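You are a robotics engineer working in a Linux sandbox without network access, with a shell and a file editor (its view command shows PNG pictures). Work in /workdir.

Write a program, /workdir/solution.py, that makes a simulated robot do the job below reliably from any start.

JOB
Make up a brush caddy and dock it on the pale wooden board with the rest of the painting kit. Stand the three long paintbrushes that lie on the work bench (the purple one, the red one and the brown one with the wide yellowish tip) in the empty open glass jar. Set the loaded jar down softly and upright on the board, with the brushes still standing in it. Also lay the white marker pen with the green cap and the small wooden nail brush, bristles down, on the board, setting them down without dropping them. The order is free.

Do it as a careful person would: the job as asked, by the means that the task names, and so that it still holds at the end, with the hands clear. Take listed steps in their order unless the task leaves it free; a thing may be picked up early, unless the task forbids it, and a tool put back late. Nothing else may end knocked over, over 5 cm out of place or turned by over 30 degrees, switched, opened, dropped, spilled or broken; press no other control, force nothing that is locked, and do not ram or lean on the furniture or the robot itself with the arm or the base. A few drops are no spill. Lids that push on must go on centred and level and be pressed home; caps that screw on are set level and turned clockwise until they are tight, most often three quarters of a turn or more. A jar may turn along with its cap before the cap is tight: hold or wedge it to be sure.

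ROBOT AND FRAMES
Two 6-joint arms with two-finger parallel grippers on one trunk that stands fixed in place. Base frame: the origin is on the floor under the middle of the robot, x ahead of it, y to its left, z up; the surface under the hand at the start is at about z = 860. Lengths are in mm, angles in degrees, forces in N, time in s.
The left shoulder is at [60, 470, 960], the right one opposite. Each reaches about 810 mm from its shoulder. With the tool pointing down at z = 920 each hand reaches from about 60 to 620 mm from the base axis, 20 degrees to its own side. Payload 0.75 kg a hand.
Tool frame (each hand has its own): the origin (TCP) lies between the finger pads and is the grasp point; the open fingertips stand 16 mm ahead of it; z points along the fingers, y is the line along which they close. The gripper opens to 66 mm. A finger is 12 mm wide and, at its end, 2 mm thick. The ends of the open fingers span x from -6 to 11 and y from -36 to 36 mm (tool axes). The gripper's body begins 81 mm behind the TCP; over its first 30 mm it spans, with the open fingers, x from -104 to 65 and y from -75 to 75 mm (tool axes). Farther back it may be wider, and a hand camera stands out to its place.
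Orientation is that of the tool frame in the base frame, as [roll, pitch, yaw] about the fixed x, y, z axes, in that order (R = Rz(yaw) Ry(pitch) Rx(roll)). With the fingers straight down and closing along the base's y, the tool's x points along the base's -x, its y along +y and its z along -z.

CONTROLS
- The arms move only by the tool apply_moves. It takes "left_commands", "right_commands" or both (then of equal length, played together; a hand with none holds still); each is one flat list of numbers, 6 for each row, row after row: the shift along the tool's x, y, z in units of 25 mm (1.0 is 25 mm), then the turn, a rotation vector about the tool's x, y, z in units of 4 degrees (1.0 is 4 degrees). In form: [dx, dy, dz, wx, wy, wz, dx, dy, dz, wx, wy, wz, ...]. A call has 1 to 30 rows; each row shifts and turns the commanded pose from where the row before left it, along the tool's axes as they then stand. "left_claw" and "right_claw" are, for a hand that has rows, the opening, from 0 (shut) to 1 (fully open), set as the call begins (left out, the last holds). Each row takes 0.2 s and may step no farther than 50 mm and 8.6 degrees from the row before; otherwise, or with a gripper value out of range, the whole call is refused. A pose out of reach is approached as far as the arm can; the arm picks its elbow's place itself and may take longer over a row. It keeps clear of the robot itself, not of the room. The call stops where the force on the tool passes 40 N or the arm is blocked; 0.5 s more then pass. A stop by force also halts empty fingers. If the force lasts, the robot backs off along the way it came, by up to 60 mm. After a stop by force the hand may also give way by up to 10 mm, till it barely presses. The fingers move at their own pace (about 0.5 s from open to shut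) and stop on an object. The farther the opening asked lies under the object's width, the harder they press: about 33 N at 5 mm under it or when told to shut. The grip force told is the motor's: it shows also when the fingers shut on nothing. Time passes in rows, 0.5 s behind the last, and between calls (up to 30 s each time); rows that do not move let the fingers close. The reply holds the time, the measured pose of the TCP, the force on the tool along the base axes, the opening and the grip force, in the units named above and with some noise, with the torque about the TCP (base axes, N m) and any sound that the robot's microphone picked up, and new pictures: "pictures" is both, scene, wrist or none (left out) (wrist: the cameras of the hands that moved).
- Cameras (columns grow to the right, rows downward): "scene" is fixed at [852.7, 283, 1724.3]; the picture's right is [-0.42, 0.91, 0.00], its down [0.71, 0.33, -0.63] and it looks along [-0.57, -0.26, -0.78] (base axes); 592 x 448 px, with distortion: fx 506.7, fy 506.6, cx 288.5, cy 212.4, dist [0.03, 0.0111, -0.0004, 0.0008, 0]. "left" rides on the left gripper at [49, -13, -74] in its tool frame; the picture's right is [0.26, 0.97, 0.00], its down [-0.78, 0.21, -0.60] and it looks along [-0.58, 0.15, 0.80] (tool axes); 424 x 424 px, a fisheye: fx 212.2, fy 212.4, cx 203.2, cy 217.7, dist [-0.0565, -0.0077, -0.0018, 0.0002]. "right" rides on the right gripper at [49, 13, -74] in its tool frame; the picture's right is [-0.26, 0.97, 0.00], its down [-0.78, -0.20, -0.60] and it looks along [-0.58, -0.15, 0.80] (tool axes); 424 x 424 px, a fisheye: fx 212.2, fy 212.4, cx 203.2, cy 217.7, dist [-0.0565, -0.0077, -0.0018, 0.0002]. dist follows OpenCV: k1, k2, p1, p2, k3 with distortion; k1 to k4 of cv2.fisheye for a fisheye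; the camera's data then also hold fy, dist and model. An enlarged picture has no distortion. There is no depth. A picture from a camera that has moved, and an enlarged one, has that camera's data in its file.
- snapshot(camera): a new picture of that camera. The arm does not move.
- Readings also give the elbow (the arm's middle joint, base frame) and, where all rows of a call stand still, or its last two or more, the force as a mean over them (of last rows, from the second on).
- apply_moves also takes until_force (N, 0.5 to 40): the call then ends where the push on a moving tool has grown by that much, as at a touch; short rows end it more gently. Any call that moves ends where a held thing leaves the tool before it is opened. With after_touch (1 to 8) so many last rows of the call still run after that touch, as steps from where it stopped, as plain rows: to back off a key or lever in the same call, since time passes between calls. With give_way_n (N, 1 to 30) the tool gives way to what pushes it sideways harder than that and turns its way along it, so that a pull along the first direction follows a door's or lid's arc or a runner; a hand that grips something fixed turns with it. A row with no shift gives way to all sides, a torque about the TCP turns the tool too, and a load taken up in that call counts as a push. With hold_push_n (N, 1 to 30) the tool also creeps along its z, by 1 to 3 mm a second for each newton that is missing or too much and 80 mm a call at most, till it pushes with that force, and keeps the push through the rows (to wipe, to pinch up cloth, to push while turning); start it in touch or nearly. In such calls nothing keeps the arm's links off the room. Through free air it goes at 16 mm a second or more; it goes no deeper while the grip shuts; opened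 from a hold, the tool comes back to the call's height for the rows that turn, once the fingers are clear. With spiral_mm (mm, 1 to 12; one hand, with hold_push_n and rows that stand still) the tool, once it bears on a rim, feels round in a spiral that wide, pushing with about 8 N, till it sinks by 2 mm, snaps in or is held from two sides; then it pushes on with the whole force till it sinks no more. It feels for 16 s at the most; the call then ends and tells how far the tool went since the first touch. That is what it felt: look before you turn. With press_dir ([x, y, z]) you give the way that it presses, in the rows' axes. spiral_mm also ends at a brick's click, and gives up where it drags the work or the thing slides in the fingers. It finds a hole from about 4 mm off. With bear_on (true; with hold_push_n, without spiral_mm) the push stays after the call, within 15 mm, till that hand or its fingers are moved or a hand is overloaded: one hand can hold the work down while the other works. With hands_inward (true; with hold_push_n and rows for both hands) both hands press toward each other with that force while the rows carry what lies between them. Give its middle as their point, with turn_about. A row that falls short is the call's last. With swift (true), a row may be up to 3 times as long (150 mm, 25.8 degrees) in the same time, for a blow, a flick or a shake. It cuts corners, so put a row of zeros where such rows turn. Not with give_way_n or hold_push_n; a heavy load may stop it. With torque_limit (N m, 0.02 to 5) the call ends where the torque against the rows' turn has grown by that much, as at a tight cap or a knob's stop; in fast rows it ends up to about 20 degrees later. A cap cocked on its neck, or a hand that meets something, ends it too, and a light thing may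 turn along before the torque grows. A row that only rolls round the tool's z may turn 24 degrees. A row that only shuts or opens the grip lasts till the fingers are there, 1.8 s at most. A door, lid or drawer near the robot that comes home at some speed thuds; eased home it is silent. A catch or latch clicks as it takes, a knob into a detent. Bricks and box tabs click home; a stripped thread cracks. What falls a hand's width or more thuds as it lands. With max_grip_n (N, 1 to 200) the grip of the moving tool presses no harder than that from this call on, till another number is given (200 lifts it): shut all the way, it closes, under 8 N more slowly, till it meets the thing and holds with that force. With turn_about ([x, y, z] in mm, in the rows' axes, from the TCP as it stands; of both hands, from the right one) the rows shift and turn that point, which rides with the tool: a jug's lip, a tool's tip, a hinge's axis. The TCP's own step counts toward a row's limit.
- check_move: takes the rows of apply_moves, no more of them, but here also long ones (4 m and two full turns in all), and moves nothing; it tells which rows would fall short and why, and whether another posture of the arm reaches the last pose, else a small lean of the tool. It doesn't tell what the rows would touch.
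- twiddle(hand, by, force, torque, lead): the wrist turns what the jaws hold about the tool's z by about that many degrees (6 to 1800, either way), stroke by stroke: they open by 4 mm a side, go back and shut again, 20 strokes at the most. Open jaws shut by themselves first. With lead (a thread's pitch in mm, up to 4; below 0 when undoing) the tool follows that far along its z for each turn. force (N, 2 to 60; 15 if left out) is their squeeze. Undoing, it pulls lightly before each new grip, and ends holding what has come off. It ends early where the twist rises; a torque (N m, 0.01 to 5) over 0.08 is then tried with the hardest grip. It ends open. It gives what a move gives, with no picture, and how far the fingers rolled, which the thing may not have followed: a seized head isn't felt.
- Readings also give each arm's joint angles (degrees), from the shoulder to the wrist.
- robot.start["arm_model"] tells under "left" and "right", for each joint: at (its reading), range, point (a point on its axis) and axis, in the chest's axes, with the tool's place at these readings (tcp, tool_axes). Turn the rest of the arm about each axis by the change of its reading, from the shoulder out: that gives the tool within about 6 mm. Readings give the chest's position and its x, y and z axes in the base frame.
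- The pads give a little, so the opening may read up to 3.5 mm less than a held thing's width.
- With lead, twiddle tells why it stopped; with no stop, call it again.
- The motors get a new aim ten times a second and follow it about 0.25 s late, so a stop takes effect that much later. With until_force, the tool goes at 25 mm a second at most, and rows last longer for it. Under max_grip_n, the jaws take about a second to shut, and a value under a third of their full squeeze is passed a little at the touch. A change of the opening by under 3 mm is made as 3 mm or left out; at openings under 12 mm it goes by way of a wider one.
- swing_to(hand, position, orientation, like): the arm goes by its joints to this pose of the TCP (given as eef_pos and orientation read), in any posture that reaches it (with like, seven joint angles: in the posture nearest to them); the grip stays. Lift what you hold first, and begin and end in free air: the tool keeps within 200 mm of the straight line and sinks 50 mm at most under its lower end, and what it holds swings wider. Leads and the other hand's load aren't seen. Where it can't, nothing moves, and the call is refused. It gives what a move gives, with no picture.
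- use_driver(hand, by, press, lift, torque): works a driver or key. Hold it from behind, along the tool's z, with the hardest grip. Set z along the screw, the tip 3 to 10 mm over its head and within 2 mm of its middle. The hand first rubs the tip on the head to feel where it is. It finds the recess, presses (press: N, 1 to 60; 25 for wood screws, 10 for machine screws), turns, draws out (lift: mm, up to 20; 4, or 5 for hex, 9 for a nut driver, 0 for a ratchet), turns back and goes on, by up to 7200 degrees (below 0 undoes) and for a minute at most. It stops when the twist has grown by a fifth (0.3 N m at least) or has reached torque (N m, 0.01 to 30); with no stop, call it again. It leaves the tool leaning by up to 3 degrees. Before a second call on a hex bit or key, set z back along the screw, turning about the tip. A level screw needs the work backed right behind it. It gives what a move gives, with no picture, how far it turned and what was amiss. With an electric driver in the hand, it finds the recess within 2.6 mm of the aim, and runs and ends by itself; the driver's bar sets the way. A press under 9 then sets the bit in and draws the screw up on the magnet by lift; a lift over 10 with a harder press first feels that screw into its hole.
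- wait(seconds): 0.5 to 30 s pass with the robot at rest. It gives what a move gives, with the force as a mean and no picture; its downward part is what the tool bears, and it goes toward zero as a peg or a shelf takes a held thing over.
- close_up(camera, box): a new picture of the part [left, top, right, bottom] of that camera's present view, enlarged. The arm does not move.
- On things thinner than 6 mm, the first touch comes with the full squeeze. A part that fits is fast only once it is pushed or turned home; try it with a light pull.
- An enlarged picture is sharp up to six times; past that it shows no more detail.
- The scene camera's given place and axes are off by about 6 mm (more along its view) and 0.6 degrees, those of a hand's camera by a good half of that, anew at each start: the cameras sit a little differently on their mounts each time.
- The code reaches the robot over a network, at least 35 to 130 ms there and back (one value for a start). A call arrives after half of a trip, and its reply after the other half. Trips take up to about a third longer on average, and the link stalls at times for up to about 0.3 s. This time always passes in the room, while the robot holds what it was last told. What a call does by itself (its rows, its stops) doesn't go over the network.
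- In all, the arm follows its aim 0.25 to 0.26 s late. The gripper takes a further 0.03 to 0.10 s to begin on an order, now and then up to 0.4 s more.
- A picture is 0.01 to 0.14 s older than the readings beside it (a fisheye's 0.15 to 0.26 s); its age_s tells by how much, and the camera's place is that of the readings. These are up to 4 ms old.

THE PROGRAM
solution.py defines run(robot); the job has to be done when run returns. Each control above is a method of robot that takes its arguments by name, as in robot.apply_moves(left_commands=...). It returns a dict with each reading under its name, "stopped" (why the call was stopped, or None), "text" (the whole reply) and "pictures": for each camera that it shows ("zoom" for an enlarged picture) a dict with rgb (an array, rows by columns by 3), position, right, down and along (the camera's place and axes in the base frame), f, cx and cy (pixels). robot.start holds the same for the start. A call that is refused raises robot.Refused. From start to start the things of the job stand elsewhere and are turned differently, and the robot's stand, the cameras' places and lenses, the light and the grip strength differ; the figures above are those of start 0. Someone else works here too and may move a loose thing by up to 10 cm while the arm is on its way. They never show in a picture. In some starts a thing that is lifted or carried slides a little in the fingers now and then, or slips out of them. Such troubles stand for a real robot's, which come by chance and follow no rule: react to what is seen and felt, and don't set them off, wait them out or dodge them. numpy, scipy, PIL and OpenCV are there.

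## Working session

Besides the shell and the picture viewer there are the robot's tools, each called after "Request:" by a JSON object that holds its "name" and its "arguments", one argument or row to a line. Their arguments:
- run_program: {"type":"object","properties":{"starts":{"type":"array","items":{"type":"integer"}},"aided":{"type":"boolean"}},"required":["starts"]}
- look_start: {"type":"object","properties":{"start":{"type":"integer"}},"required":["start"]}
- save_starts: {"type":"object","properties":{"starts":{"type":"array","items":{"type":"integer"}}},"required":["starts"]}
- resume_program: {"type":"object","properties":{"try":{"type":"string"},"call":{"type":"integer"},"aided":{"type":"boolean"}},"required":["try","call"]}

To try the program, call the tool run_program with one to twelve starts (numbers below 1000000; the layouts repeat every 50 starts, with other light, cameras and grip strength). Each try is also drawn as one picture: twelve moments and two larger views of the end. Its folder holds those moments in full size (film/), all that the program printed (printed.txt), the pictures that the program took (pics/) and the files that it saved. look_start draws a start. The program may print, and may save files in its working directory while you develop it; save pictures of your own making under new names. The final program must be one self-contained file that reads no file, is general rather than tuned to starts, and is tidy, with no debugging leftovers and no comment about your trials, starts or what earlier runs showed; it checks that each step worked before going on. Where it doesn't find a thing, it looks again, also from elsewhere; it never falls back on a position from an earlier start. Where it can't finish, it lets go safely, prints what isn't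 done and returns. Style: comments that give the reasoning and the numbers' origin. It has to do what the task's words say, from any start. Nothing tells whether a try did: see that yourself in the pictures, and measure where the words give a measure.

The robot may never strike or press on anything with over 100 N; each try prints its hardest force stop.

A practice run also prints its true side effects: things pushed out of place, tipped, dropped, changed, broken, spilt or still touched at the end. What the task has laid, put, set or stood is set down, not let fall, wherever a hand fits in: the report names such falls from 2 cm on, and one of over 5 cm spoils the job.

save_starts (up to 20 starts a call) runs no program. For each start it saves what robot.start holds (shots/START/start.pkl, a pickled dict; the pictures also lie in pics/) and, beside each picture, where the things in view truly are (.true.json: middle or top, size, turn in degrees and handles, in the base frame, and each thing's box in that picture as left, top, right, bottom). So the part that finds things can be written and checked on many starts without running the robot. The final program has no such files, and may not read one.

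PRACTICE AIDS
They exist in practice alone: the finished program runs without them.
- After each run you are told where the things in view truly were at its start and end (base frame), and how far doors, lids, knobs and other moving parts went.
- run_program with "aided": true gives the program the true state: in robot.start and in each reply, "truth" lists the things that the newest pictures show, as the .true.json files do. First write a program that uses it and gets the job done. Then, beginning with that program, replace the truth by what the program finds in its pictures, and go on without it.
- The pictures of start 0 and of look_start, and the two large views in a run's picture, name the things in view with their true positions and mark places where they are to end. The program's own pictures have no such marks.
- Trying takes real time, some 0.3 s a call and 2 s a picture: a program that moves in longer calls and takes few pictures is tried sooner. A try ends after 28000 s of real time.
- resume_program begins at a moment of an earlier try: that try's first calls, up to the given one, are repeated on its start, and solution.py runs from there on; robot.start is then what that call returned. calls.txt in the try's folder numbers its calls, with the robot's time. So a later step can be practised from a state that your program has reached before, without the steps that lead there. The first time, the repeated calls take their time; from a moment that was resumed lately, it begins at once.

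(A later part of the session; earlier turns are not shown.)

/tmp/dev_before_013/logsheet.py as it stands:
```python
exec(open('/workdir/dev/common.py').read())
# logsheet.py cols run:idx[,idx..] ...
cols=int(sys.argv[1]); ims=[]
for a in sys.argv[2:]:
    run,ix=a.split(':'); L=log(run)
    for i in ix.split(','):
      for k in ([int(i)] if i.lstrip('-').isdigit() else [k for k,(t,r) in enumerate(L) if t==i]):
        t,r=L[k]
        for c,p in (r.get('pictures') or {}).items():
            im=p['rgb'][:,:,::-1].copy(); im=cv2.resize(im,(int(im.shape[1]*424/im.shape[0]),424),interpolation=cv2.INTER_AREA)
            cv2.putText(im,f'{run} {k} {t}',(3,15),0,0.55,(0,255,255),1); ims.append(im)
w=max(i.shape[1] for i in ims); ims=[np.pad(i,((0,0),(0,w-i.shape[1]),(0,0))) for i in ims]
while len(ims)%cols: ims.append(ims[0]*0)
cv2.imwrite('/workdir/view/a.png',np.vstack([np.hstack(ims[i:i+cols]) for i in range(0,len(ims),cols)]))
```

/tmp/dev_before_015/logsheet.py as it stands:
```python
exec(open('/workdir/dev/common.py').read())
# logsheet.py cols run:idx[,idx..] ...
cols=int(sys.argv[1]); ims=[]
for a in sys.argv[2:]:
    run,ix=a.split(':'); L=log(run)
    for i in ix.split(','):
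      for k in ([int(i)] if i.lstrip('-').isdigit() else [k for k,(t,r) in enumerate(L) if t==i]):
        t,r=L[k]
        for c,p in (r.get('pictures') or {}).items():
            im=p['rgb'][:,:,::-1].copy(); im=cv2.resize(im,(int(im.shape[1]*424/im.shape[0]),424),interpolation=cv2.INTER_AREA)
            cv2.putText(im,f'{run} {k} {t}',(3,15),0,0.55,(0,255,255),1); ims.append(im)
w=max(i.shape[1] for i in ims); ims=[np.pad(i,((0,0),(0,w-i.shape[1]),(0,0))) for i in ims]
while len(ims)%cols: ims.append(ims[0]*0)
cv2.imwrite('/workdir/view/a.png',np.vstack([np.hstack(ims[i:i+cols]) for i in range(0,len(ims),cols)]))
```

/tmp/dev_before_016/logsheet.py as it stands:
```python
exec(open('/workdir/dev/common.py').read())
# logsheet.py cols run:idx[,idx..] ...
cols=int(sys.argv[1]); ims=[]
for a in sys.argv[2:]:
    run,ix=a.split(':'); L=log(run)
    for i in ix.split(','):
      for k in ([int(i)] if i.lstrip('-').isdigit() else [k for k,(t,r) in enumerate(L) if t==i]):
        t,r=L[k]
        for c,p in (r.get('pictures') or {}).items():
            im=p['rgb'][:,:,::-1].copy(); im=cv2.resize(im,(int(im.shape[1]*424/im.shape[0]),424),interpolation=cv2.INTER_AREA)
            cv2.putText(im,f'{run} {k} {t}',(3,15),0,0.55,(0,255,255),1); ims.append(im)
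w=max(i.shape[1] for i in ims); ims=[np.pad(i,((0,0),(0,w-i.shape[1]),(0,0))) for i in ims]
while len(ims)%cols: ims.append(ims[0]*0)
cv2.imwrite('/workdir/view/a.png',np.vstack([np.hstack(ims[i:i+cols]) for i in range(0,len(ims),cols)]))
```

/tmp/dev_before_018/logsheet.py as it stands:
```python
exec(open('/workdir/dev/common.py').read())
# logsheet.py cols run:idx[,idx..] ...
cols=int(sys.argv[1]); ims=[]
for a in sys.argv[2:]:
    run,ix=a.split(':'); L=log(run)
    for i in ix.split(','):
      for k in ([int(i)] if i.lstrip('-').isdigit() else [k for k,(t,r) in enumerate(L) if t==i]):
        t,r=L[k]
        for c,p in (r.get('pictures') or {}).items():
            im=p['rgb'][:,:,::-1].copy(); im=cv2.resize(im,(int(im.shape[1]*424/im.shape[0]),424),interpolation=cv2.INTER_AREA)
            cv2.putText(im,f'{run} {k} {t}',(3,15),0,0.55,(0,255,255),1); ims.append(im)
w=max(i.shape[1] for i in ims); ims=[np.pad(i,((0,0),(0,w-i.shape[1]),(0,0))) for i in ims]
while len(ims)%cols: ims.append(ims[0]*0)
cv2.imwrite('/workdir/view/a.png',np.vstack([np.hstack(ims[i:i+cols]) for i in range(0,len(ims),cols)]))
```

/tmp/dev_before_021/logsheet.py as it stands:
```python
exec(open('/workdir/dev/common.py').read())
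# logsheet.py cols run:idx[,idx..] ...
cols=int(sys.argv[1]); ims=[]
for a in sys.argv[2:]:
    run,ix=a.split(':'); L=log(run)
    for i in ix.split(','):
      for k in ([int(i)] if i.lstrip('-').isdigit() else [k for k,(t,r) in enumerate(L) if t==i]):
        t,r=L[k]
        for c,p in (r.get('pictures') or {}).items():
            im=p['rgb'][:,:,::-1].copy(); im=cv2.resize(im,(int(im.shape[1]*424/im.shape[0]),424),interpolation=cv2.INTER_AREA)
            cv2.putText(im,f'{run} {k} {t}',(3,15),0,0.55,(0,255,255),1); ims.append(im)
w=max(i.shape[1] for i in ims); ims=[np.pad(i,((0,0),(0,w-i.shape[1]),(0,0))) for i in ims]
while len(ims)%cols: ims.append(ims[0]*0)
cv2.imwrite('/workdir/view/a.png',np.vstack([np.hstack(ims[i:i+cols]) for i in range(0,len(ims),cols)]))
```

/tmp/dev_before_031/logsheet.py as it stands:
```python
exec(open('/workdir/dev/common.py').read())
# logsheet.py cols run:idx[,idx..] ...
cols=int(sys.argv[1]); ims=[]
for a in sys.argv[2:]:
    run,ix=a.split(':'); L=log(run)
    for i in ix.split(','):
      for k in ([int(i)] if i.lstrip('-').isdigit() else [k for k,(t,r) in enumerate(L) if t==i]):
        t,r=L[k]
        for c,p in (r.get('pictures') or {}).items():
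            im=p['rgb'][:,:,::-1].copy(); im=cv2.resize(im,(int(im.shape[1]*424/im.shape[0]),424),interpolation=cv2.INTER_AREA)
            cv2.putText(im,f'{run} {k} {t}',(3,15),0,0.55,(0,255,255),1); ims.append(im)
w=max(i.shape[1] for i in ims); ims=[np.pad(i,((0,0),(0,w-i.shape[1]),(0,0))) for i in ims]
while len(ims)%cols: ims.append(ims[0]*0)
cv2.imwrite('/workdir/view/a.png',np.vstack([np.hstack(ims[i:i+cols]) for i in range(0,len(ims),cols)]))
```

```bash
cd /workdir; grep -v "^ *[0-9]* *move\|^ *[0-9]* apply" runs/031_start107/trace.txt | cut -c1-170 | head -150
```

```text
1 calibrate 
  5 fit_fingers -> [ 9.8 11.2  0. ] 0.86 
  9 fit_fingers -> [ 9.8 15.4  0. ] 0.80 
11 survey 
  12 inspect -> <board [359.5  -1.  860. ] y87 s0.64 err [  1.5 -10. ] 1> 
  13 inspect -> <jar [517.4 -12.3 860. ] y0 s0.73 err [  3.4 -10.3] 0> 
  14 inspect -> <nail brush [ 416. -278.  860.] y147 s0.95 err [  4. -10.] 1> 
  15 inspect -> <marker [320. 258. 860.] y259 s0.81 err [  3. -11.] 0> 
  16 inspect -> <purple brush [ 451.5 -150.   860. ] y169 s0.80 err [ -69.5 -310. ] 91> 
  17 inspect -> <purple brush [401.  310.5 860. ] y90 s0.83 err [-120.   150.5] 12> 
  18 inspect -> <red brush [ 448.5 -149.5  860. ] y170 s0.79 err [  50.5 -468.5] 80> 
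  19 inspect -> <red brush [535. 194. 860.] y258 s0.76 err [ 137. -125.] 168> 
  20 inspect -> <red brush [682.   29.5 860. ] y356 s0.62 err [ 284.  -289.5] -94> 
  21 inspect -> <brown brush [229.  548.5 860. ] y110 s0.66 err [-216.   686.5] -59> 
  22 inspect -> <brown brush [676.5  27.  860. ] y352 s0.54 err [231.5 165. ] -177> 
  22 in_the_way -> None 
23 pick   <left marker az0 t0 r0>
  23 home_in -> <marker [320.5 276.2 860. ] y256 s0.84 err [3.5 7.2] -3> 
  24 home_in -> <marker [318.6 272.6 860. ] y255 s0.78 err [1.6 3.6] -4> 
  27 touch_down -> True z 876.0 gap 41.9 F [1.5, -1.3, 8.2]
   ~28 marker pen by [-5.  1.  0.] to [312.0, 270.0, 869.0] yaw -101.0 -103.0 tilt 1
  28 grip -> 15.7 z 875.6
  29 lift -> None gap 15.7
30 bring_to_board   <left marker az0 t0 r0> 
  29 roomiest -> 14.00 <marker [315.6   1.3 878. ] y87 s0.00 err [   3.6 -269.7] -170> 
  33 scan -> <board [357.5   1.  860. ] y87 s0.52 err [-0.5 -8. ] 1> 
  33 scan -> <board [357.5   1.  860. ] y87 s0.52 err [-0.5 -8. ] 1> 
  33 board_moved -> False 
  34 scan -> <marker [315.5 -13.8 902.6] y87 s0.41 err [ 1.5 -8.8] -2> 
  34 load_error -> [ -2. -15.   0.] 
35 set_down   <left marker az0 t0 r0> <marker [315.6   1.3 878. ] y87 s0.00 err [1.6 6.3] -2> [ 2.  15.  -0.4]
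  39 touch_down -> True z 896.3 gap 15.7 F [0.7, -1.5, 7.6] ([315.0, 10.0, 890.0], 90.0, 3, [877.0, 902.0])
43 survey 
  44 inspect -> <marker [316.6  -3.7 878. ] y89 s0.84 err [  1.6 -12.7] -1> 
  44 in_the_way -> None 
45 pick   <right nail brush az0 t-10 r0>
  45 home_in -> <nail brush [ 408.1 -264.5  860. ] y143 s0.87 err [-3.9  3.5] -3> 
  48 home_in -> <nail brush [ 404.9 -267.1  860. ] y143 s0.82 err [-7.1  0.9] -3> 
  53 grip -> 35.0 z 892.9
  54 lift -> None gap 35.0
55 bring_to_board   <right nail brush az0 t-10 r0> 
  54 roomiest -> 11.98 <nail brush [375.4 -37.9 878. ] y-53 s0.00 err [-37.6 229.1] -19> 
  58 scan -> <board [357.5   1.  860. ] y87 s0.29 err [-0.5 -8. ] 1> 
  58 scan -> <board [357.5   1.  860. ] y87 s0.29 err [-0.5 -8. ] 1> 
  58 board_moved -> False 
  59 scan -> <nail brush [378.9 -43.7 899.5] y-56 s0.35 err [ 3.9 -7.7] -5> 
  59 load_error -> [ 4. -4.  0.] 
60 set_down   <right nail brush az0 t-10 r0> <nail brush [375.4 -37.9 878. ] y-53 s0.00 err [ 0.4 -1.9] -2> [-4.  4.  1.]
  64 touch_down -> True z 918.7 gap 35.0 F [5.4, 4.5, 7.3] ([371.0, -29.0, 897.0], -51.0, 3, [878.0, 916.0])
68 survey 
  68 in_the_way -> None 
69 stand_in_jar   <left brown brush az180 t15 r0>
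  69 standing -> 0.80 -20 
70 pick   <left brown brush az180 t15 r0>
Looking again: the brown brush is not where it was
72 survey 
  73 inspect -> <brown brush [229.5 548.5 860. ] y111 s0.67 err [-215.5  686.5] -58> 
  74 inspect -> <brown brush [676.5  27.  860. ] y352 s0.55 err [231.5 165. ] -177> 
  74 in_the_way -> None 
75 stand_in_jar   <left purple brush az180 t15 r0>
  75 standing -> 0.84 -20 
76 pick   <left purple brush az180 t15 r0>
  76 home_in -> <purple brush [396.  330.5 860. ] y87 s0.81 err [-125.   170.5] 9> 
  76 refine -> <purple brush [396.  332.5 860. ] y87 s0.71 err [-125.   172.5] 9> 
  77 home_in -> <purple brush [394.1 331.6 860. ] y86 s0.78 err [-126.9  171.6] 8> 
  80 touch_down -> True z 875.3 gap 33.8 F [2.7, 1.5, 9.6]
  81 grip -> 8.3 z 875.1
   ~82 red flat brush by [ 2.  0. 32.] to [397.0, 319.0, 897.0] yaw 89.0 89.0 tilt 3
  82 lift -> None gap 8.2
  83 gauging_spot -> [457.4 107.7 860. ] 
   ~84 red flat brush by [-1.  0. 71.] to [396.0, 319.0, 968.0] yaw 89.0 89.0 tilt 3
   ~85 red flat brush by [  62. -215.   17.] to [458.0, 104.0, 985.0] yaw 89.0 4.0 tilt 85
   ~86 red flat brush by [ 0. -3.  6.] to [458.0, 101.0, 991.0] yaw 4.0 6.0 tilt 86
   ~87 red flat brush by [  1.   2. -17.] to [459.0, 103.0, 974.0] yaw 6.0 12.0 tilt 86
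   ~88 red flat brush by [  0.   0. -11.] to [459.0, 103.0, 963.0] yaw 12.0 11.0 tilt 86
   ~89 red flat brush by [ 1.  0. -6.] to [460.0, 103.0, 957.0] yaw 11.0 10.0 tilt 86
  90 touch_down -> True z 997.0 gap 8.2 F [1.5, -1.6, 9.1] ([521.0, 160.0, 865.0], 78.0, 1, [859.0, 871.0])
   ~91 red flat brush by [-4. -3. 44.] to [456.0, 100.0, 1001.0] yaw 11.0 11.0 tilt 85
  91 gauge -> -10.71 
   ~92 red flat brush by [ 1.  1. 44.] to [457.0, 101.0, 1045.0] yaw 11.0 15.0 tilt 85
   ~93 red flat brush by [  22. -106.   24.] to [479.0, -5.0, 1069.0] yaw 15.0 15.0 tilt 86
  94 hidden -> False jar
  94 fit_rim -> <jar [517.4 -12.3 860. ] y0 s0.73 err [  3.4 -10.3] 0> 
  94 fit_tip -> [ -2.8 -15.2   0. ] 1.00 
   ~95 red flat brush by [42.  0. -6.] to [521.0, -5.0, 1063.0] yaw 16.0 21.0 tilt 86
  96 hidden -> False jar
  96 fit_rim -> <jar [517.4 -13.7 860. ] y0 s0.69 err [  3.4 -11.7] 0> 
  96 fit_tip -> [1.3 1.5 0. ] 0.95 
  96 aim_at_jar ->  true tip rel rim [   2.5  141.1 -181.7]
97 lower_into_jar   
   ~97 red flat brush by [  7.   2. -49.] to [528.0, -3.0, 1014.0] yaw 22.0 -4.0 tilt 80
   ~98 red flat brush by [ -8.  -3. -45.] to [520.0, -6.0, 969.0] yaw -4.0 -7.0 tilt 76
   ~99 red flat brush by [ 14.  -2. -20.] to [534.0, -8.0, 949.0] yaw -7.0 -9.0 tilt 59
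  100 lower_into_jar -> None [([534.0, -8.0, 949.0], -9.0, 59, [863.0, 1035.0]), ([514.0, -2.0, 903.0], 85.0, 0, [860.0, 946.0])]
102 survey 
  102 has_fallen -> False <purple brush [528.5 174.5 860. ] y78 s0.64 err [ 7.5 14.5] 0>
  102 has_fallen -> False <purple brush [673.5  28.5 860. ] y354 s0.62 err [ 152.5 -131.5] -84>
  102 has_fallen -> False <purple brush [621.5 260.  860. ] y12 s0.35 err [100.5 100. ] -66>
  102 has_fallen -> False <purple brush [711.5  54.  860. ] y198 s0.26 err [ 190.5 -106. ] 120>
  102 in_the_way -> None 
103 stand_in_jar   <right red brush az180 t15 r0>
  103 standing -> 0.40 10 
104 pick   <right red brush az180 t15 r0>
  104 home_in -> <red brush [ 435.5 -137.   860. ] y166 s0.87 err [ -98.5 -129. ] 175> 
  104 refine -> <red brush [ 436.5 -138.   860. ] y166 s0.91 err [ -97.5 -130. ] 175> 
  105 home_in -> <red brush [ 435.7 -140.2  860. ] y165 s0.80 err [ -98.3 -132.2] 174> 
  108 touch_down -> True z 875.7 gap 33.4 F [-2.7, -0.4, 8.0]
  109 grip -> 10.6 z 875.4
  113 grip -> 10.6 z 875.9
   ~114 wide bristle brush by [ 2.  2. 31.] to [446.0, -136.0, 896.0] yaw 169.0 168.0 tilt 1
  114 lift -> None gap 10.6
  115 gauging_spot -> [ 577.4 -132.3  860. ] 
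   ~116 wide bristle brush by [ -1.  -2. 163.] to [445.0, -138.0, 1059.0] yaw 168.0 167.0 tilt 1
   ~117 wide bristle brush by [122.  13. -26.] to [567.0, -125.0, 1033.0] yaw 167.0 93.0 tilt 87
   ~118 wide bristle brush by [15.  8. -4.] to [582.0, -117.0, 1029.0] yaw 93.0 87.0 tilt 89
   ~119 wide bristle brush by [  0.   2. -33.] to [582.0, -115.0, 996.0] yaw 87.0 89.0 tilt 89
   ~120 wide bristle brush by [  0.   1. -19.] to [582.0, -114.0, 977.0] yaw 89.0 91.0 tilt 89
   ~121 wide bristle brush by [  0.   0. -18.] to [582.0, -114.0, 959.0] yaw 91.0 88.0 tilt 89
  122 touch_down -> True z 994.0 gap 10.6 F [2.6, 1.7, 8.2] ([534.0, -8.0, 949.0], -9.0, 59, [863.0, 1035.0])
   ~123 wide bristle brush by [ 1. -1. 42.] to [583.0, -115.0, 1001.0] yaw 88.0 80.0 tilt 89
  123 gauge -> -7.71 
   ~124 wide bristle brush by [ -7. -15. 227.] to [576.0, -130.0, 1228.0] yaw 80.0 90.0 tilt 89
   ~125 wide bristle brush by [-122.  100.   -1.] to [454.0, -30.0, 1227.0] yaw 90.0 116.0 tilt 91
   ~126 wide bristle brush by [  26.   23. -155.] to [480.0, -7.0, 1072.0] yaw 116.0 113.0 tilt 91
  127 hidden -> False jar
  127 fit_rim -> <jar [517.4 -13.  860. ] y0 s0.69 err [  3.4 -11. ] 0> 
  127 fit_tip -> [10.1  3.6  0. ] 1.00 
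   ~128 wide bristle brush by [31. -1. -8.] to [511.0, -8.0, 1063.0] yaw 113.0 109.0 tilt 90
  129 hidden -> True jar
  129 fit_tip -> [1.4 0.1 0. ] 0.96 
  129 aim_at_jar ->  true tip rel rim [  0.1  -2.8 -91.9]
130 lower_into_jar   
   ~130 wide bristle brush by [ 10.  -1. -48.] to [521.0, -9.0, 1015.0] yaw 109.0 38.0 tilt 84
   ~131 wide bristle brush by [ -8.  -2. -48.] to [513.0, -11.0, 967.0] yaw 38.0 27.0 tilt 79
   ~132 wide bristle brush by [ 14.   9. -11.] to [527.0, -2.0, 956.0] yaw 27.0 23.0 tilt 66
  133 lower_into_jar -> None [([535.0, 0.0, 949.0], -4.0, 61, [862.0, 1036.0]), ([527.0, -2.0, 956.0], 23.0, 66, [863.0, 1050.0]), ([514.0, -2.0, 903.0], 85.0, 0, [860.0,
135 survey 
  136 inspect -> <jar [517.4 -13.7 860. ] y0 s0.66 err [  3.4 -11.7] 0> 
  136 has_fallen -> False <purple brush [673.5  28.5 860. ] y354 s0.62 err [ 152.5 -131.5] -84>
  136 has_fallen -> False <purple brush [522.  149.5 860. ] y259 s0.44 err [  1.  -10.5] -179>
  136 has_fallen -> False <purple brush [723.5  12.  860. ] y202 s0.36 err [ 202.5 -148. ] 124>
  136 has_fallen -> False <purple brush [711.5  54.  860. ] y198 s0.26 err [ 190.5 -106. ] 120>
  136 has_fallen -> False <red brush [680.   28.5 860. ] y352 s0.72 err [145.   28.5] -4>
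  136 has_fallen -> False <red brush [523.5 154.  860. ] y260 s0.37 err [-11.5 154. ] -96>
  136 has_fallen -> False <red brush [729.  -53.5 860. ] y221 s0.32 err [194.  -53.5] -135>
  136 has_fallen -> False <red brush [627.5 261.  860. ] y12 s0.23 err [ 92.5 261. ] 16>
  136 in_the_way -> None 
137 stand_in_jar   <left brown brush az180 t0 r0>
  137 standing -> 0.40 -10 
138 pick   <left brown brush az180 t0 r0>
```

```bash
cd /workdir; python3 dev/logsheet.py 3 31.107:11,16,17,19,20,21; tail -n +150 runs/031_start107/trace.txt | grep -v "^   ~" | cut -c1-150 | head -70
```

```text
138 pick   <left brown brush az180 t0 r0>
Looking again: the brown brush is not where it was
140 survey 
  141 inspect -> <brown brush [230.  547.5 860. ] y111 s0.67 err [-297.   549.5] 88> 
  142 inspect -> <brown brush [676.5  27.  860. ] y352 s0.54 err [149.5  29. ] -31> 
  142 has_fallen -> False <purple brush [673.5  28.5 860. ] y354 s0.62 err [ 152.5 -131.5] -84>
  142 has_fallen -> False <purple brush [522.  149.5 860. ] y259 s0.44 err [  1.  -10.5] -179>
  142 has_fallen -> False <purple brush [723.5  12.  860. ] y202 s0.36 err [ 202.5 -148. ] 124>
  142 has_fallen -> False <purple brush [711.5  54.  860. ] y198 s0.26 err [ 190.5 -106. ] 120>
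  142 has_fallen -> False <red brush [680.   28.5 860. ] y352 s0.72 err [145.   28.5] -4>
  142 has_fallen -> False <red brush [523.5 154.  860. ] y260 s0.37 err [-11.5 154. ] -96>
  142 has_fallen -> False <red brush [729.  -53.5 860. ] y221 s0.32 err [194.  -53.5] -135>
  142 has_fallen -> False <red brush [627.5 261.  860. ] y12 s0.24 err [ 92.5 261. ] 16>
  142 in_the_way -> None 
143 stand_in_jar   <left brown brush az180 t15 r0>
  143 standing -> 0.81 -20 
144 pick   <left brown brush az180 t15 r0>
Looking again: the brown brush is not where it was
146 survey 
  147 inspect -> <brown brush [230.  547.5 860. ] y111 s0.67 err [-297.   549.5] 88> 
  148 inspect -> <brown brush [676.5  27.  860. ] y352 s0.54 err [149.5  29. ] -31> 
  148 has_fallen -> False <purple brush [673.5  28.5 860. ] y354 s0.62 err [ 152.5 -131.5] -84>
  148 has_fallen -> False <purple brush [522.  149.5 860. ] y259 s0.44 err [  1.  -10.5] -179>
  148 has_fallen -> False <purple brush [723.5  12.  860. ] y202 s0.36 err [ 202.5 -148. ] 124>
  148 has_fallen -> False <purple brush [711.5  54.  860. ] y198 s0.26 err [ 190.5 -106. ] 120>
  148 has_fallen -> False <red brush [680.   28.5 860. ] y352 s0.71 err [145.   28.5] -4>
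  148 has_fallen -> False <red brush [523.5 154.  860. ] y260 s0.37 err [-11.5 154. ] -96>
  148 has_fallen -> False <red brush [729.  -53.5 860. ] y221 s0.32 err [194.  -53.5] -135>
  148 has_fallen -> False <red brush [627.5 261.  860. ] y12 s0.24 err [ 92.5 261. ] 16>
  148 in_the_way -> None 
149 stand_in_jar   <left brown brush az180 t0 r0>
  149 standing -> 0.40 -10 
150 pick   <left brown brush az180 t0 r0>
Looking again: the brown brush is not where it was
152 survey 
  153 inspect -> <brown brush [229.5 548.5 860. ] y111 s0.67 err [-297.5  550.5] 88> 
  154 inspect -> <brown brush [676.5  27.  860. ] y352 s0.54 err [149.5  29. ] -31> 
  154 has_fallen -> False <purple brush [673.5  28.5 860. ] y354 s0.62 err [ 152.5 -131.5] -84>
  154 has_fallen -> False <purple brush [522.  149.5 860. ] y259 s0.44 err [  1.  -10.5] -179>
  154 has_fallen -> False <purple brush [723.5  12.  860. ] y202 s0.36 err [ 202.5 -148. ] 124>
  154 has_fallen -> False <purple brush [711.5  54.  860. ] y198 s0.26 err [ 190.5 -106. ] 120>
  154 has_fallen -> False <red brush [680.   28.5 860. ] y352 s0.71 err [145.   28.5] -4>
  154 has_fallen -> False <red brush [523.5 154.  860. ] y260 s0.37 err [-11.5 154. ] -96>
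  154 has_fallen -> False <red brush [729.  -53.5 860. ] y221 s0.31 err [194.  -53.5] -135>
  154 has_fallen -> False <red brush [627.5 261.  860. ] y12 s0.24 err [ 92.5 261. ] 16>
  154 in_the_way -> None 
155 stand_in_jar   <left brown brush az180 t15 r0>
  155 standing -> 0.81 -20 
156 pick   <left brown brush az180 t15 r0>
Looking again: the brown brush is not where it was
158 survey 
  159 inspect -> <brown brush [230.  547.5 860. ] y111 s0.67 err [-297.   549.5] 88> 
  160 inspect -> <brown brush [677.  27. 860.] y353 s0.55 err [150.  29.] -30> 
  160 has_fallen -> False <purple brush [673.5  28.5 860. ] y354 s0.62 err [ 152.5 -131.5] -84>
  160 has_fallen -> False <purple brush [522.  149.5 860. ] y259 s0.44 err [  1.  -10.5] -179>
  160 has_fallen -> False <purple brush [723.5  12.  860. ] y202 s0.36 err [ 202.5 -148. ] 124>
  160 has_fallen -> False <purple brush [711.5  54.  860. ] y198 s0.26 err [ 190.5 -106. ] 120>
  160 has_fallen -> False <red brush [680.   28.5 860. ] y352 s0.71 err [145.   28.5] -4>
  160 has_fallen -> False <red brush [523.5 154.  860. ] y260 s0.37 err [-11.5 154. ] -96>
  160 has_fallen -> False <red brush [729.  -53.5 860. ] y221 s0.32 err [194.  -53.5] -135>
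  160 has_fallen -> False <red brush [627.5 261.  860. ] y12 s0.24 err [ 92.5 261. ] 16>
  160 in_the_way -> None 
  160 cost_after_docking -> 7.50 
161 stand_in_jar   <left brown brush az180 t0 r0>
  161 standing -> 0.40 -10 
162 pick   <left brown brush az180 t0 r0>
Looking again: the brown brush is not where it was
164 survey 
  165 inspect -> <brown brush [230.  547.5 860. ] y111 s0.67 err [-297.   549.5] 88> 
  166 inspect -> <brown brush [676.5  27.  860. ] y352 s0.55 err [149.5  29. ] -31> 
```

View /workdir/view/a.png

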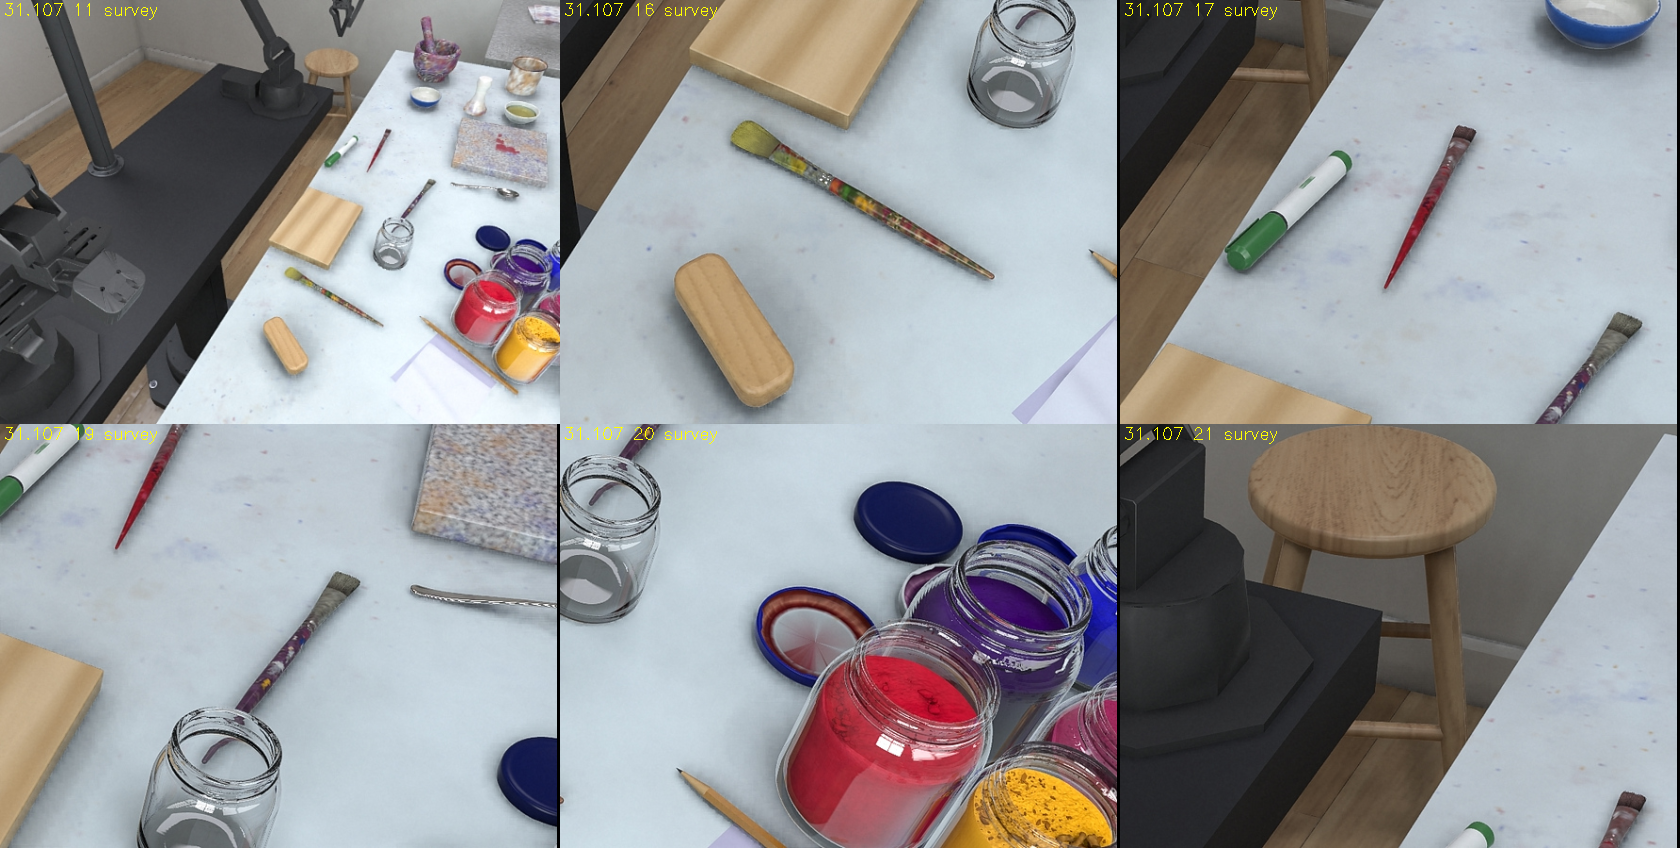

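```bash
cd /workdir; grep -v "^   ~\|has_fallen\|in_the_way\|hidden\|fit_tip\|gaug\|standing\|fit_rim" runs/031_start150/trace.txt | cut -c1-130 | head -60; echo ......; grep -n "nail" runs/031_start150/trace.txt | cut -c1-130 | tail -32; python3 dev/logsheet.py 3 31.150:0
```

```text
1 calibrate 
  5 fit_fingers -> [ 4.9 10.5  0. ] 0.73 
  9 fit_fingers -> [ 8.4 15.4  0. ] 0.58 
11 survey 
  12 inspect -> <board [315.  34. 860.] y171 s0.78 err [-7. -2.] 1> 
  13 inspect -> <jar [491.9 106.  860. ] y0 s0.70 err [-9.1 -5. ] 0> 
  14 inspect -> <nail brush [ 697.5 -128.   860. ] y33 s0.48 err [348.5  80. ] 21> 
  15 inspect -> <nail brush [ 702. -128.  860.] y42 s0.44 err [353.  80.] 30> 
  16 inspect -> <nail brush [192. 284. 860.] y90 s0.39 err [-157.  492.] 78> 
  17 inspect -> <nail brush [ 342.5 -201.5  860. ] y175 s0.41 err [-6.5  6.5] -17> 
  18 inspect -> <nail brush [244.5  17.5 878. ] y79 s0.54 err [-104.5  225.5] 67> 
  19 inspect -> <marker [357. 248. 860.] y241 s0.77 err [-8. -7.] 0> 
  20 inspect -> <purple brush [438.5 316.5 860. ] y97 s1.10 err [-11.5  -8.5] 0> 
  21 inspect -> <red brush [317.  395.5 860. ] y206 s0.99 err [-4.  -7.5] 1> 
  22 inspect -> <brown brush [ 456.5 -210.5  860. ] y83 s0.94 err [-8.5 -2.5] 0> 
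23 pick   <left marker az0 t0 r0>
  23 home_in -> <marker [364.9 243.6 860. ] y244 s0.68 err [ -0.1 -11.4] 3> 
  24 home_in -> <marker [361.7 244.1 860. ] y244 s0.63 err [ -3.3 -10.9] 3> 
  27 touch_down -> True z 877.9 gap 41.8 F [-0.5, 0.8, 9.3]
  28 grip -> 15.3 z 877.5
  29 lift -> None gap 15.3
30 bring_to_board   <left marker az0 t0 r0> 
  29 roomiest -> 13.61 <marker [321.9  77.5 878. ] y171 s0.00 err [ -44.1 -177.5] -71> 
  33 scan -> <board [315.  36. 860.] y171 s0.42 err [-7.  0.] 1> 
  33 scan -> <board [315.  36. 860.] y171 s0.42 err [-7.  0.] 1> 
  33 board_moved -> False 
  34 scan -> <marker [325.   77.8 901.8] y168 s0.64 err [-6.  -5.2] 0> 
  34 load_error -> [3. 0. 0.] 
35 set_down   <left marker az0 t0 r0> <marker [321.9  77.5 878. ] y171 s0.00 err [-9.1 -5.5] 3> [-3.  -0.   1.5]
  40 touch_down -> True z 895.8 gap 15.3 F [1.4, -1.8, 9.0] ([327.0, 83.0, 887.0], 169.0, 4, [877.0, 897.0])
44 survey 
  45 inspect -> <nail brush [242.5   5.5 878. ] y79 s0.56 err [-106.5  213.5] 67> 
  46 inspect -> <marker [320.9  75.5 878. ] y167 s0.77 err [-5.1 -5.5] -1> 
47 pick   <left nail brush az0 t0 r0>
  47 home_in -> <nail brush [249.8  37.7 878. ] y80 s0.53 err [-99.2 245.7] 68> 
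Looking again: the nail brush is not where it was
51 survey 
52 pick   <left nail brush az180 t0 r0>
  52 home_in -> <nail brush [213.   16.3 878. ] y82 s0.44 err [-136.   224.3] 70> 
  54 home_in -> <nail brush [203.4  12.6 878. ] y82 s0.44 err [-145.6  220.6] 70> 
  57 grip -> 0.0 z 906.9
Looking again: the fingers did not get the nail brush (opening 0 mm)
61 survey 
62 stand_in_jar   <left purple brush az180 t15 r0>
63 pick   <left purple brush az180 t15 r0>
  63 home_in -> <purple brush [455.1 320.6 860. ] y100 s0.83 err [ 5.1 -4.4] 3> 
  63 refine -> <purple brush [454.1 321.6 860. ] y101 s0.96 err [ 4.1 -3.4] 4> 
  64 home_in -> <purple brush [455.  321.5 860. ] y100 s0.89 err [ 5.  -3.5] 3> 
  67 touch_down -> True z 878.0 gap 34.0 F [1.2, 1.6, 10.1]
  68 grip -> 8.4 z 878.0
  69 lift -> None gap 8.4
  77 touch_down -> True z 975.9 gap 8.4 F [2.1, -7.3, 8.3] ([446.0, -12.0, 963.0], -34.0, 85, [859.0, 1066.0])
  86 aim_at_jar ->  true tip rel rim [-5.7  2.  13.8]
87 lower_into_jar   
  90 lower_into_jar -> None [([525.0, 109.0, 955.0], -7.0, 64, [862.0, 1048.0]), ([501.0, 111.0, 903.0], -76.0, 0, [860.0, 946.0])
92 survey 
93 stand_in_jar   <left red brush az180 t15 r0>
94 pick   <left red brush az180 t15 r0>
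  94 home_in -> <red brush [316.6 396.4 860. ] y207 s0.75 err [-4.4 -6.6] 2> 
  94 refine -> <red brush [317.6 396.4 860. ] y207 s0.83 err [-3.4 -6.6] 2> 
......
7:  14 inspect -> <nail brush [ 697.5 -128.   860. ] y33 s0.48 err [348.5  80. ] 21> 
8:  15 inspect -> <nail brush [ 702. -128.  860.] y42 s0.44 err [353.  80.] 30> 
9:  16 inspect -> <nail brush [192. 284. 860.] y90 s0.39 err [-157.  492.] 78> 
10:  17 inspect -> <nail brush [ 342.5 -201.5  860. ] y175 s0.41 err [-6.5  6.5] -17> 
11:  18 inspect -> <nail brush [244.5  17.5 878. ] y79 s0.54 err [-104.5  225.5] 67> 
33:  45 inspect -> <nail brush [242.5   5.5 878. ] y79 s0.56 err [-106.5  213.5] 67> 
36:47 pick   <left nail brush az0 t0 r0>
37:  47 home_in -> <nail brush [249.8  37.7 878. ] y80 s0.53 err [-99.2 245.7] 68> 
38:Looking again: the nail brush is not where it was
41:52 pick   <left nail brush az180 t0 r0>
42:  52 home_in -> <nail brush [213.   16.3 878. ] y82 s0.44 err [-136.   224.3] 70> 
43:  54 home_in -> <nail brush [203.4  12.6 878. ] y82 s0.44 err [-145.6  220.6] 70> 
45:Looking again: the fingers did not get the nail brush (opening 0 mm)
106:124 pick   <right nail brush az180 t-10 r0>
107:  124 home_in -> <nail brush [211.6  24.7 878. ] y79 s0.48 err [-137.4  232.7] 67> 
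108:Looking again: the nail brush is not where it was
182:187 pick   <right nail brush az180 t-30 r0>
183:Looking again: the nail brush is not where it was
198:191 pick   <right nail brush az180 t-30 r0>
199:  191 home_in -> <nail brush [243.   13.5 878. ] y80 s0.45 err [-106.   221.5] 68> 
200:Looking again: the nail brush is not where it was
215:196 pick   <right nail brush az0 t30 r0>
216:  196 home_in -> <nail brush [257.5  30.1 878. ] y77 s0.46 err [-91.5 238.1] 65> 
217:  197 home_in -> <nail brush [261.4  38.4 878. ] y77 s0.49 err [-87.6 246.4] 65> 
219:Looking again: the fingers did not get the nail brush (opening 0 mm)
265:Not in place: nail brush
271:    nail brush ([349.0, -208.0, 877.0], 12.0, 0, [860.0, 894.0])
```

View /workdir/view/a.png

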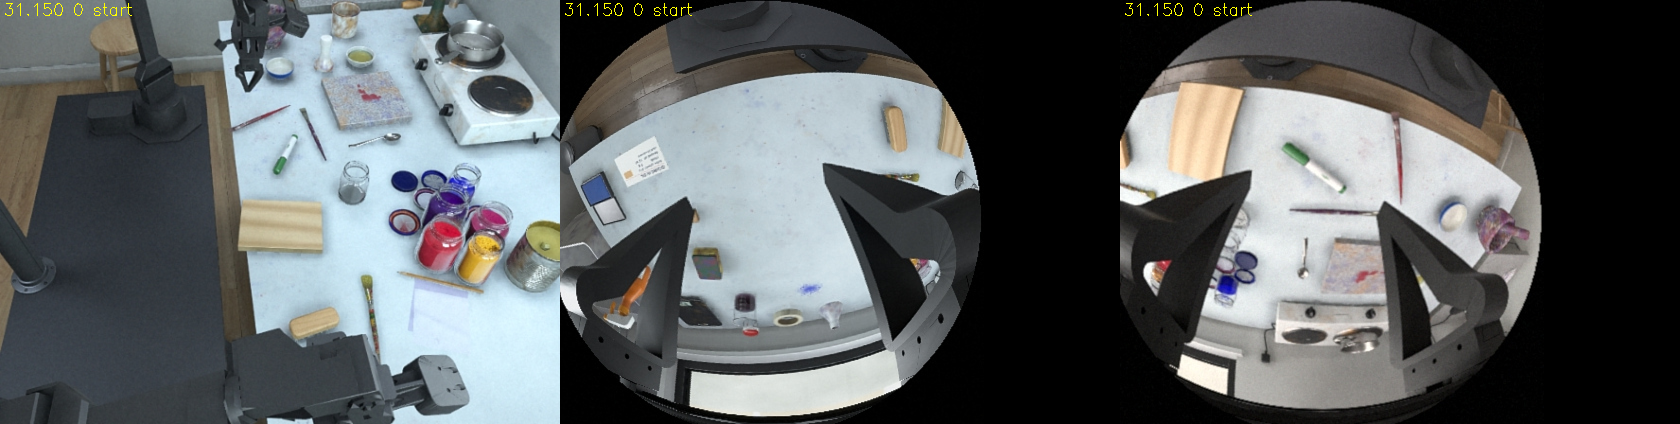

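```bash
cd /workdir; python3 dev/logsheet.py 3 31.150:11,17,18 31.86:0; cp view/a.png view/b.png; grep -v "^   ~.*brush by\|has_fallen\|hidden\|fit_tip\|gaug\|standing" runs/031_start86/trace.txt | cut -c1-150 | grep -n "nail\|load_error\|jar\|board\|marker" | cut -d: -f2- | head -90
```

```text
  12 inspect -> <board [363.  59. 860.] y78 s0.84 err [-6.  6.] 0> 
  13 inspect -> <jar [519.1 130.5 860. ] y0 s0.64 err [-4.9  7.5] 0> 
  14 inspect -> <nail brush [ 342. -244.  860.] y152 s0.87 err [-4.  4.] -1> 
  15 inspect -> <marker [353.5 250.  860. ] y90 s0.89 err [-7.5  3. ] 0> 
19 pick   <left marker az0 t0 r0>
  19 home_in -> <marker [355.5 232.  860. ] y91 s0.73 err [ -5.5 -15. ] 1> 
  20 home_in -> <marker [355.4 238.  860. ] y91 s0.72 err [-5.6 -9. ] 1> 
26 bring_to_board   <left marker az0 t0 r0> 
  25 roomiest -> 14.00 <marker [320.   68.1 878. ] y78 s0.00 err [ -41.  -179.9] -12> 
  29 scan -> <board [361.  61. 860.] y78 s0.57 err [-8.  8.] 0> 
  29 scan -> <board [361.  61. 860.] y78 s0.57 err [-8.  8.] 0> 
  29 board_moved -> False 
  30 scan -> <marker [325.3  74.5 903. ] y75 s0.41 err [-3.7 -2.5] -2> 
  30 load_error -> [4. 8. 0.] 
31 set_down   <left marker az0 t0 r0> <marker [320.   68.1 878. ] y78 s0.00 err [-9.  -8.9] 1> [-4.  -8.   1.7]
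  39 inspect -> <marker [316.   72.1 878. ] y77 s0.86 err [-7.   3.1] 0> 
40 pick   <right nail brush az180 t-30 r0>
  40 home_in -> <nail brush [ 347.5 -254.9  860. ] y156 s0.76 err [ 1.5 -6.9] 3> 
  41 home_in -> <nail brush [ 351.7 -257.8  860. ] y158 s0.74 err [ 5.7 -9.8] 5> 
46 bring_to_board   <right nail brush az180 t-30 r0> 
  45 roomiest -> 14.13 <nail brush [368.3  18.1 878. ] y-62 s0.00 err [ 24.3 267.1] -35> 
  49 scan -> <board [361.  61. 860.] y78 s0.25 err [-6.  7.] 0> 
  49 scan -> <board [361.  61. 860.] y78 s0.25 err [-6.  7.] 0> 
  49 board_moved -> False 
  50 scan -> <nail brush [372.2  13.6 903.5] y121 s0.26 err [  7.2 -14.4] 8> 
  50 load_error -> [ 4. -5.  0.] 
51 set_down   <right nail brush az180 t-30 r0> <nail brush [368.3  18.1 878. ] y118 s0.00 err [ 3.3 -9.9] 5> [-4.  5. -1.]
  63 inspect -> <nail brush [358.3  38.1 878. ] y115 s0.56 err [-3.7  3.1] 1> 
64 stand_in_jar   <left purple brush az180 t15 r0>
  85 fit_rim -> <jar [519.1 129.8 860. ] y0 s0.56 err [-4.9  6.8] 0> 
  85 aim_at_jar ->  true tip rel rim [-5.5  2.4 10.8]
86 lower_into_jar   
  89 lower_into_jar -> None [([547.0, 118.0, 954.0], -11.0, 62, [862.0, 1047.0]), ([524.0, 123.0, 903.0], -38.0, 0, [860.0, 946.0])]
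92 stand_in_jar   <left red brush az180 t15 r0>
  113 fit_rim -> <jar [519.1 131.2 860. ] y0 s0.62 err [-4.9  8.2] 0> 
  115 fit_rim -> <jar [519.1 130.5 860. ] y0 s0.57 err [-4.9  7.5] 0> 
  115 aim_at_jar ->  true tip rel rim [-2.  8. 13.]
116 lower_into_jar   
  119 lower_into_jar -> None [([547.0, 118.0, 954.0], -12.0, 62, [862.0, 1047.0]), ([544.0, 129.0, 950.0], -4.0, 63, [862.0, 1038.0]), ([524.0, 123.0,
122 pick_jar   <left jar az180 t-45 r0>
  125 fit_rim -> <jar [519.1 131.2 860. ] y0 s0.58 err [-4.9  8.2] 0> 
  125 fit_jar -> <jar [517.7 124.7 849.6] y0 s0.46 err [-6.3  1.7] 0> 
  127 fit_jar -> <jar [517.6 125.5 853.6] y0 s0.41 err [-6.4  2.5] 0> 
  129 fit_jar -> <jar [519.7 125.  846.4] y0 s0.44 err [-4.3  2. ] 0> 
136 bring_to_board   <left jar az180 t-45 r0> 
  135 roomiest -> 10.36 <jar [398.3 102.4 878. ] y78 s0.00 err [-125.7  -19.6] 0> 
  138 scan -> <board [359.  61. 860.] y78 s0.42 err [-8.  7.] 0> 
  138 scan -> <board [359.  61. 860.] y78 s0.42 err [-8.  7.] 0> 
  138 board_moved -> False 
  139 fit_rim -> <jar [398.2 106.  906.3] y0 s0.42 err [-5.8 11. ] 0> 
  139 load_error -> [0.7 4.2 0. ] 
140 set_down   <left jar az180 t-45 r0> <jar [398.3 102.4 878. ] y0 s0.00 err [-5.7  7.4] 0> [-0.1 -9.9  0.3]
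  149 inspect -> <jar [400.4  96.1 878. ] y0 s0.61 err [-5.6  8.1] 0> 
150 stand_in_jar   <right brown brush az180 t15 r0>
  173 fit_rim -> <jar [400.4  96.1 878. ] y0 s0.61 err [-5.6  8.1] 0> 
  176 aim_at_jar ->  true tip rel rim [ 0.7 -1.5 10.5]
177 lower_into_jar   
  180 lower_into_jar -> None [([430.0, 86.0, 973.0], -11.0, 60, [881.0, 1064.0]), ([426.0, 97.0, 969.0], -4.0, 63, [880.0, 1057.0]), ([420.0, 82.0, 97
183 pick_jar   <left jar az190 t-45 r0>
  185 fit_rim -> <jar [400.4  96.1 878. ] y0 s0.55 err [-5.6  8.1] 0> 
  185 fit_jar -> <jar [401.2  69.8 862.8] y0 s0.25 err [ -4.8 -18.2] 0> 
  186 fit_jar -> <jar [400.3  66.2 865.2] y0 s0.21 err [ -6.7 -20.8] 0> 
Looking again: the jar does not show between the fingers
  191 inspect -> <jar [400.4  94.7 878. ] y0 s0.62 err [-5.6  7.7] 0> 
192 pick_jar   <right jar az200 t-55 r0>
  196 fit_rim -> <jar [400.4  94.7 878. ] y0 s0.53 err [-5.6  7.7] 0> 
  196 fit_jar -> <jar [422.2  82.2 869.2] y0 s0.35 err [16.2 -4.8] 0> 
   ~197 open empty jar by [6. 0. 2.] to [412.0, 87.0, 923.0] yaw -35.0 -41.0 tilt 5
   ~198 open empty jar by [ 4. -4. -1.] to [416.0, 83.0, 922.0] yaw -41.0 -39.0 tilt 3
  199 fit_jar -> <jar [424.2  90.9 877.2] y0 s0.26 err [9.2 7.9] 0> 
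  202 fit_jar -> <jar [422.8  88.1 874.8] y0 s0.36 err [7.8 4.1] 0> 
   ~204 open empty jar by [ 1. -4.  0.] to [416.0, 80.0, 921.0] yaw -39.0 -40.0 tilt 1
207 bring_to_board   <right jar az200 t-55 r0> 
  206 roomiest -> 10.36 <jar [398.3 102.4 878. ] y78 s0.00 err [-18.7  23.4] 0> 
  208 scan -> <board [359.  61. 860.] y78 s0.37 err [-8.  7.] 0> 
  208 scan -> <board [359.  61. 860.] y78 s0.37 err [-8.  7.] 0> 
  208 board_moved -> False 
  209 fit_rim -> <jar [411.3  94.1 904.3] y0 s0.25 err [-6.7 10.1] 0> 
  209 load_error -> [ 0. -0.  0.] 
210 set_down   <right jar az200 t-55 r0> <jar [398.3 102.4 878. ] y20 s0.00 err [-19.7  18.4] 0> [23.  -6.8  1.1]
  222 inspect -> <jar [410.9  96.1 878. ] y0 s0.59 err [-6.1  7.1] 0> 
The caddy and the kit are on the board.
    marker ([324.0, 69.0, 887.0], 77.0, 18, [875.0, 898.0])
    nail brush ([362.0, 35.0, 895.0], -66.0, 0, [878.0, 912.0])
    board ([367.0, 54.0, 869.0], -102.0, 0, [860.0, 878.0])
    jar ([417.0, 89.0, 921.0], -19.0, 0, [878.0, 964.0])
```

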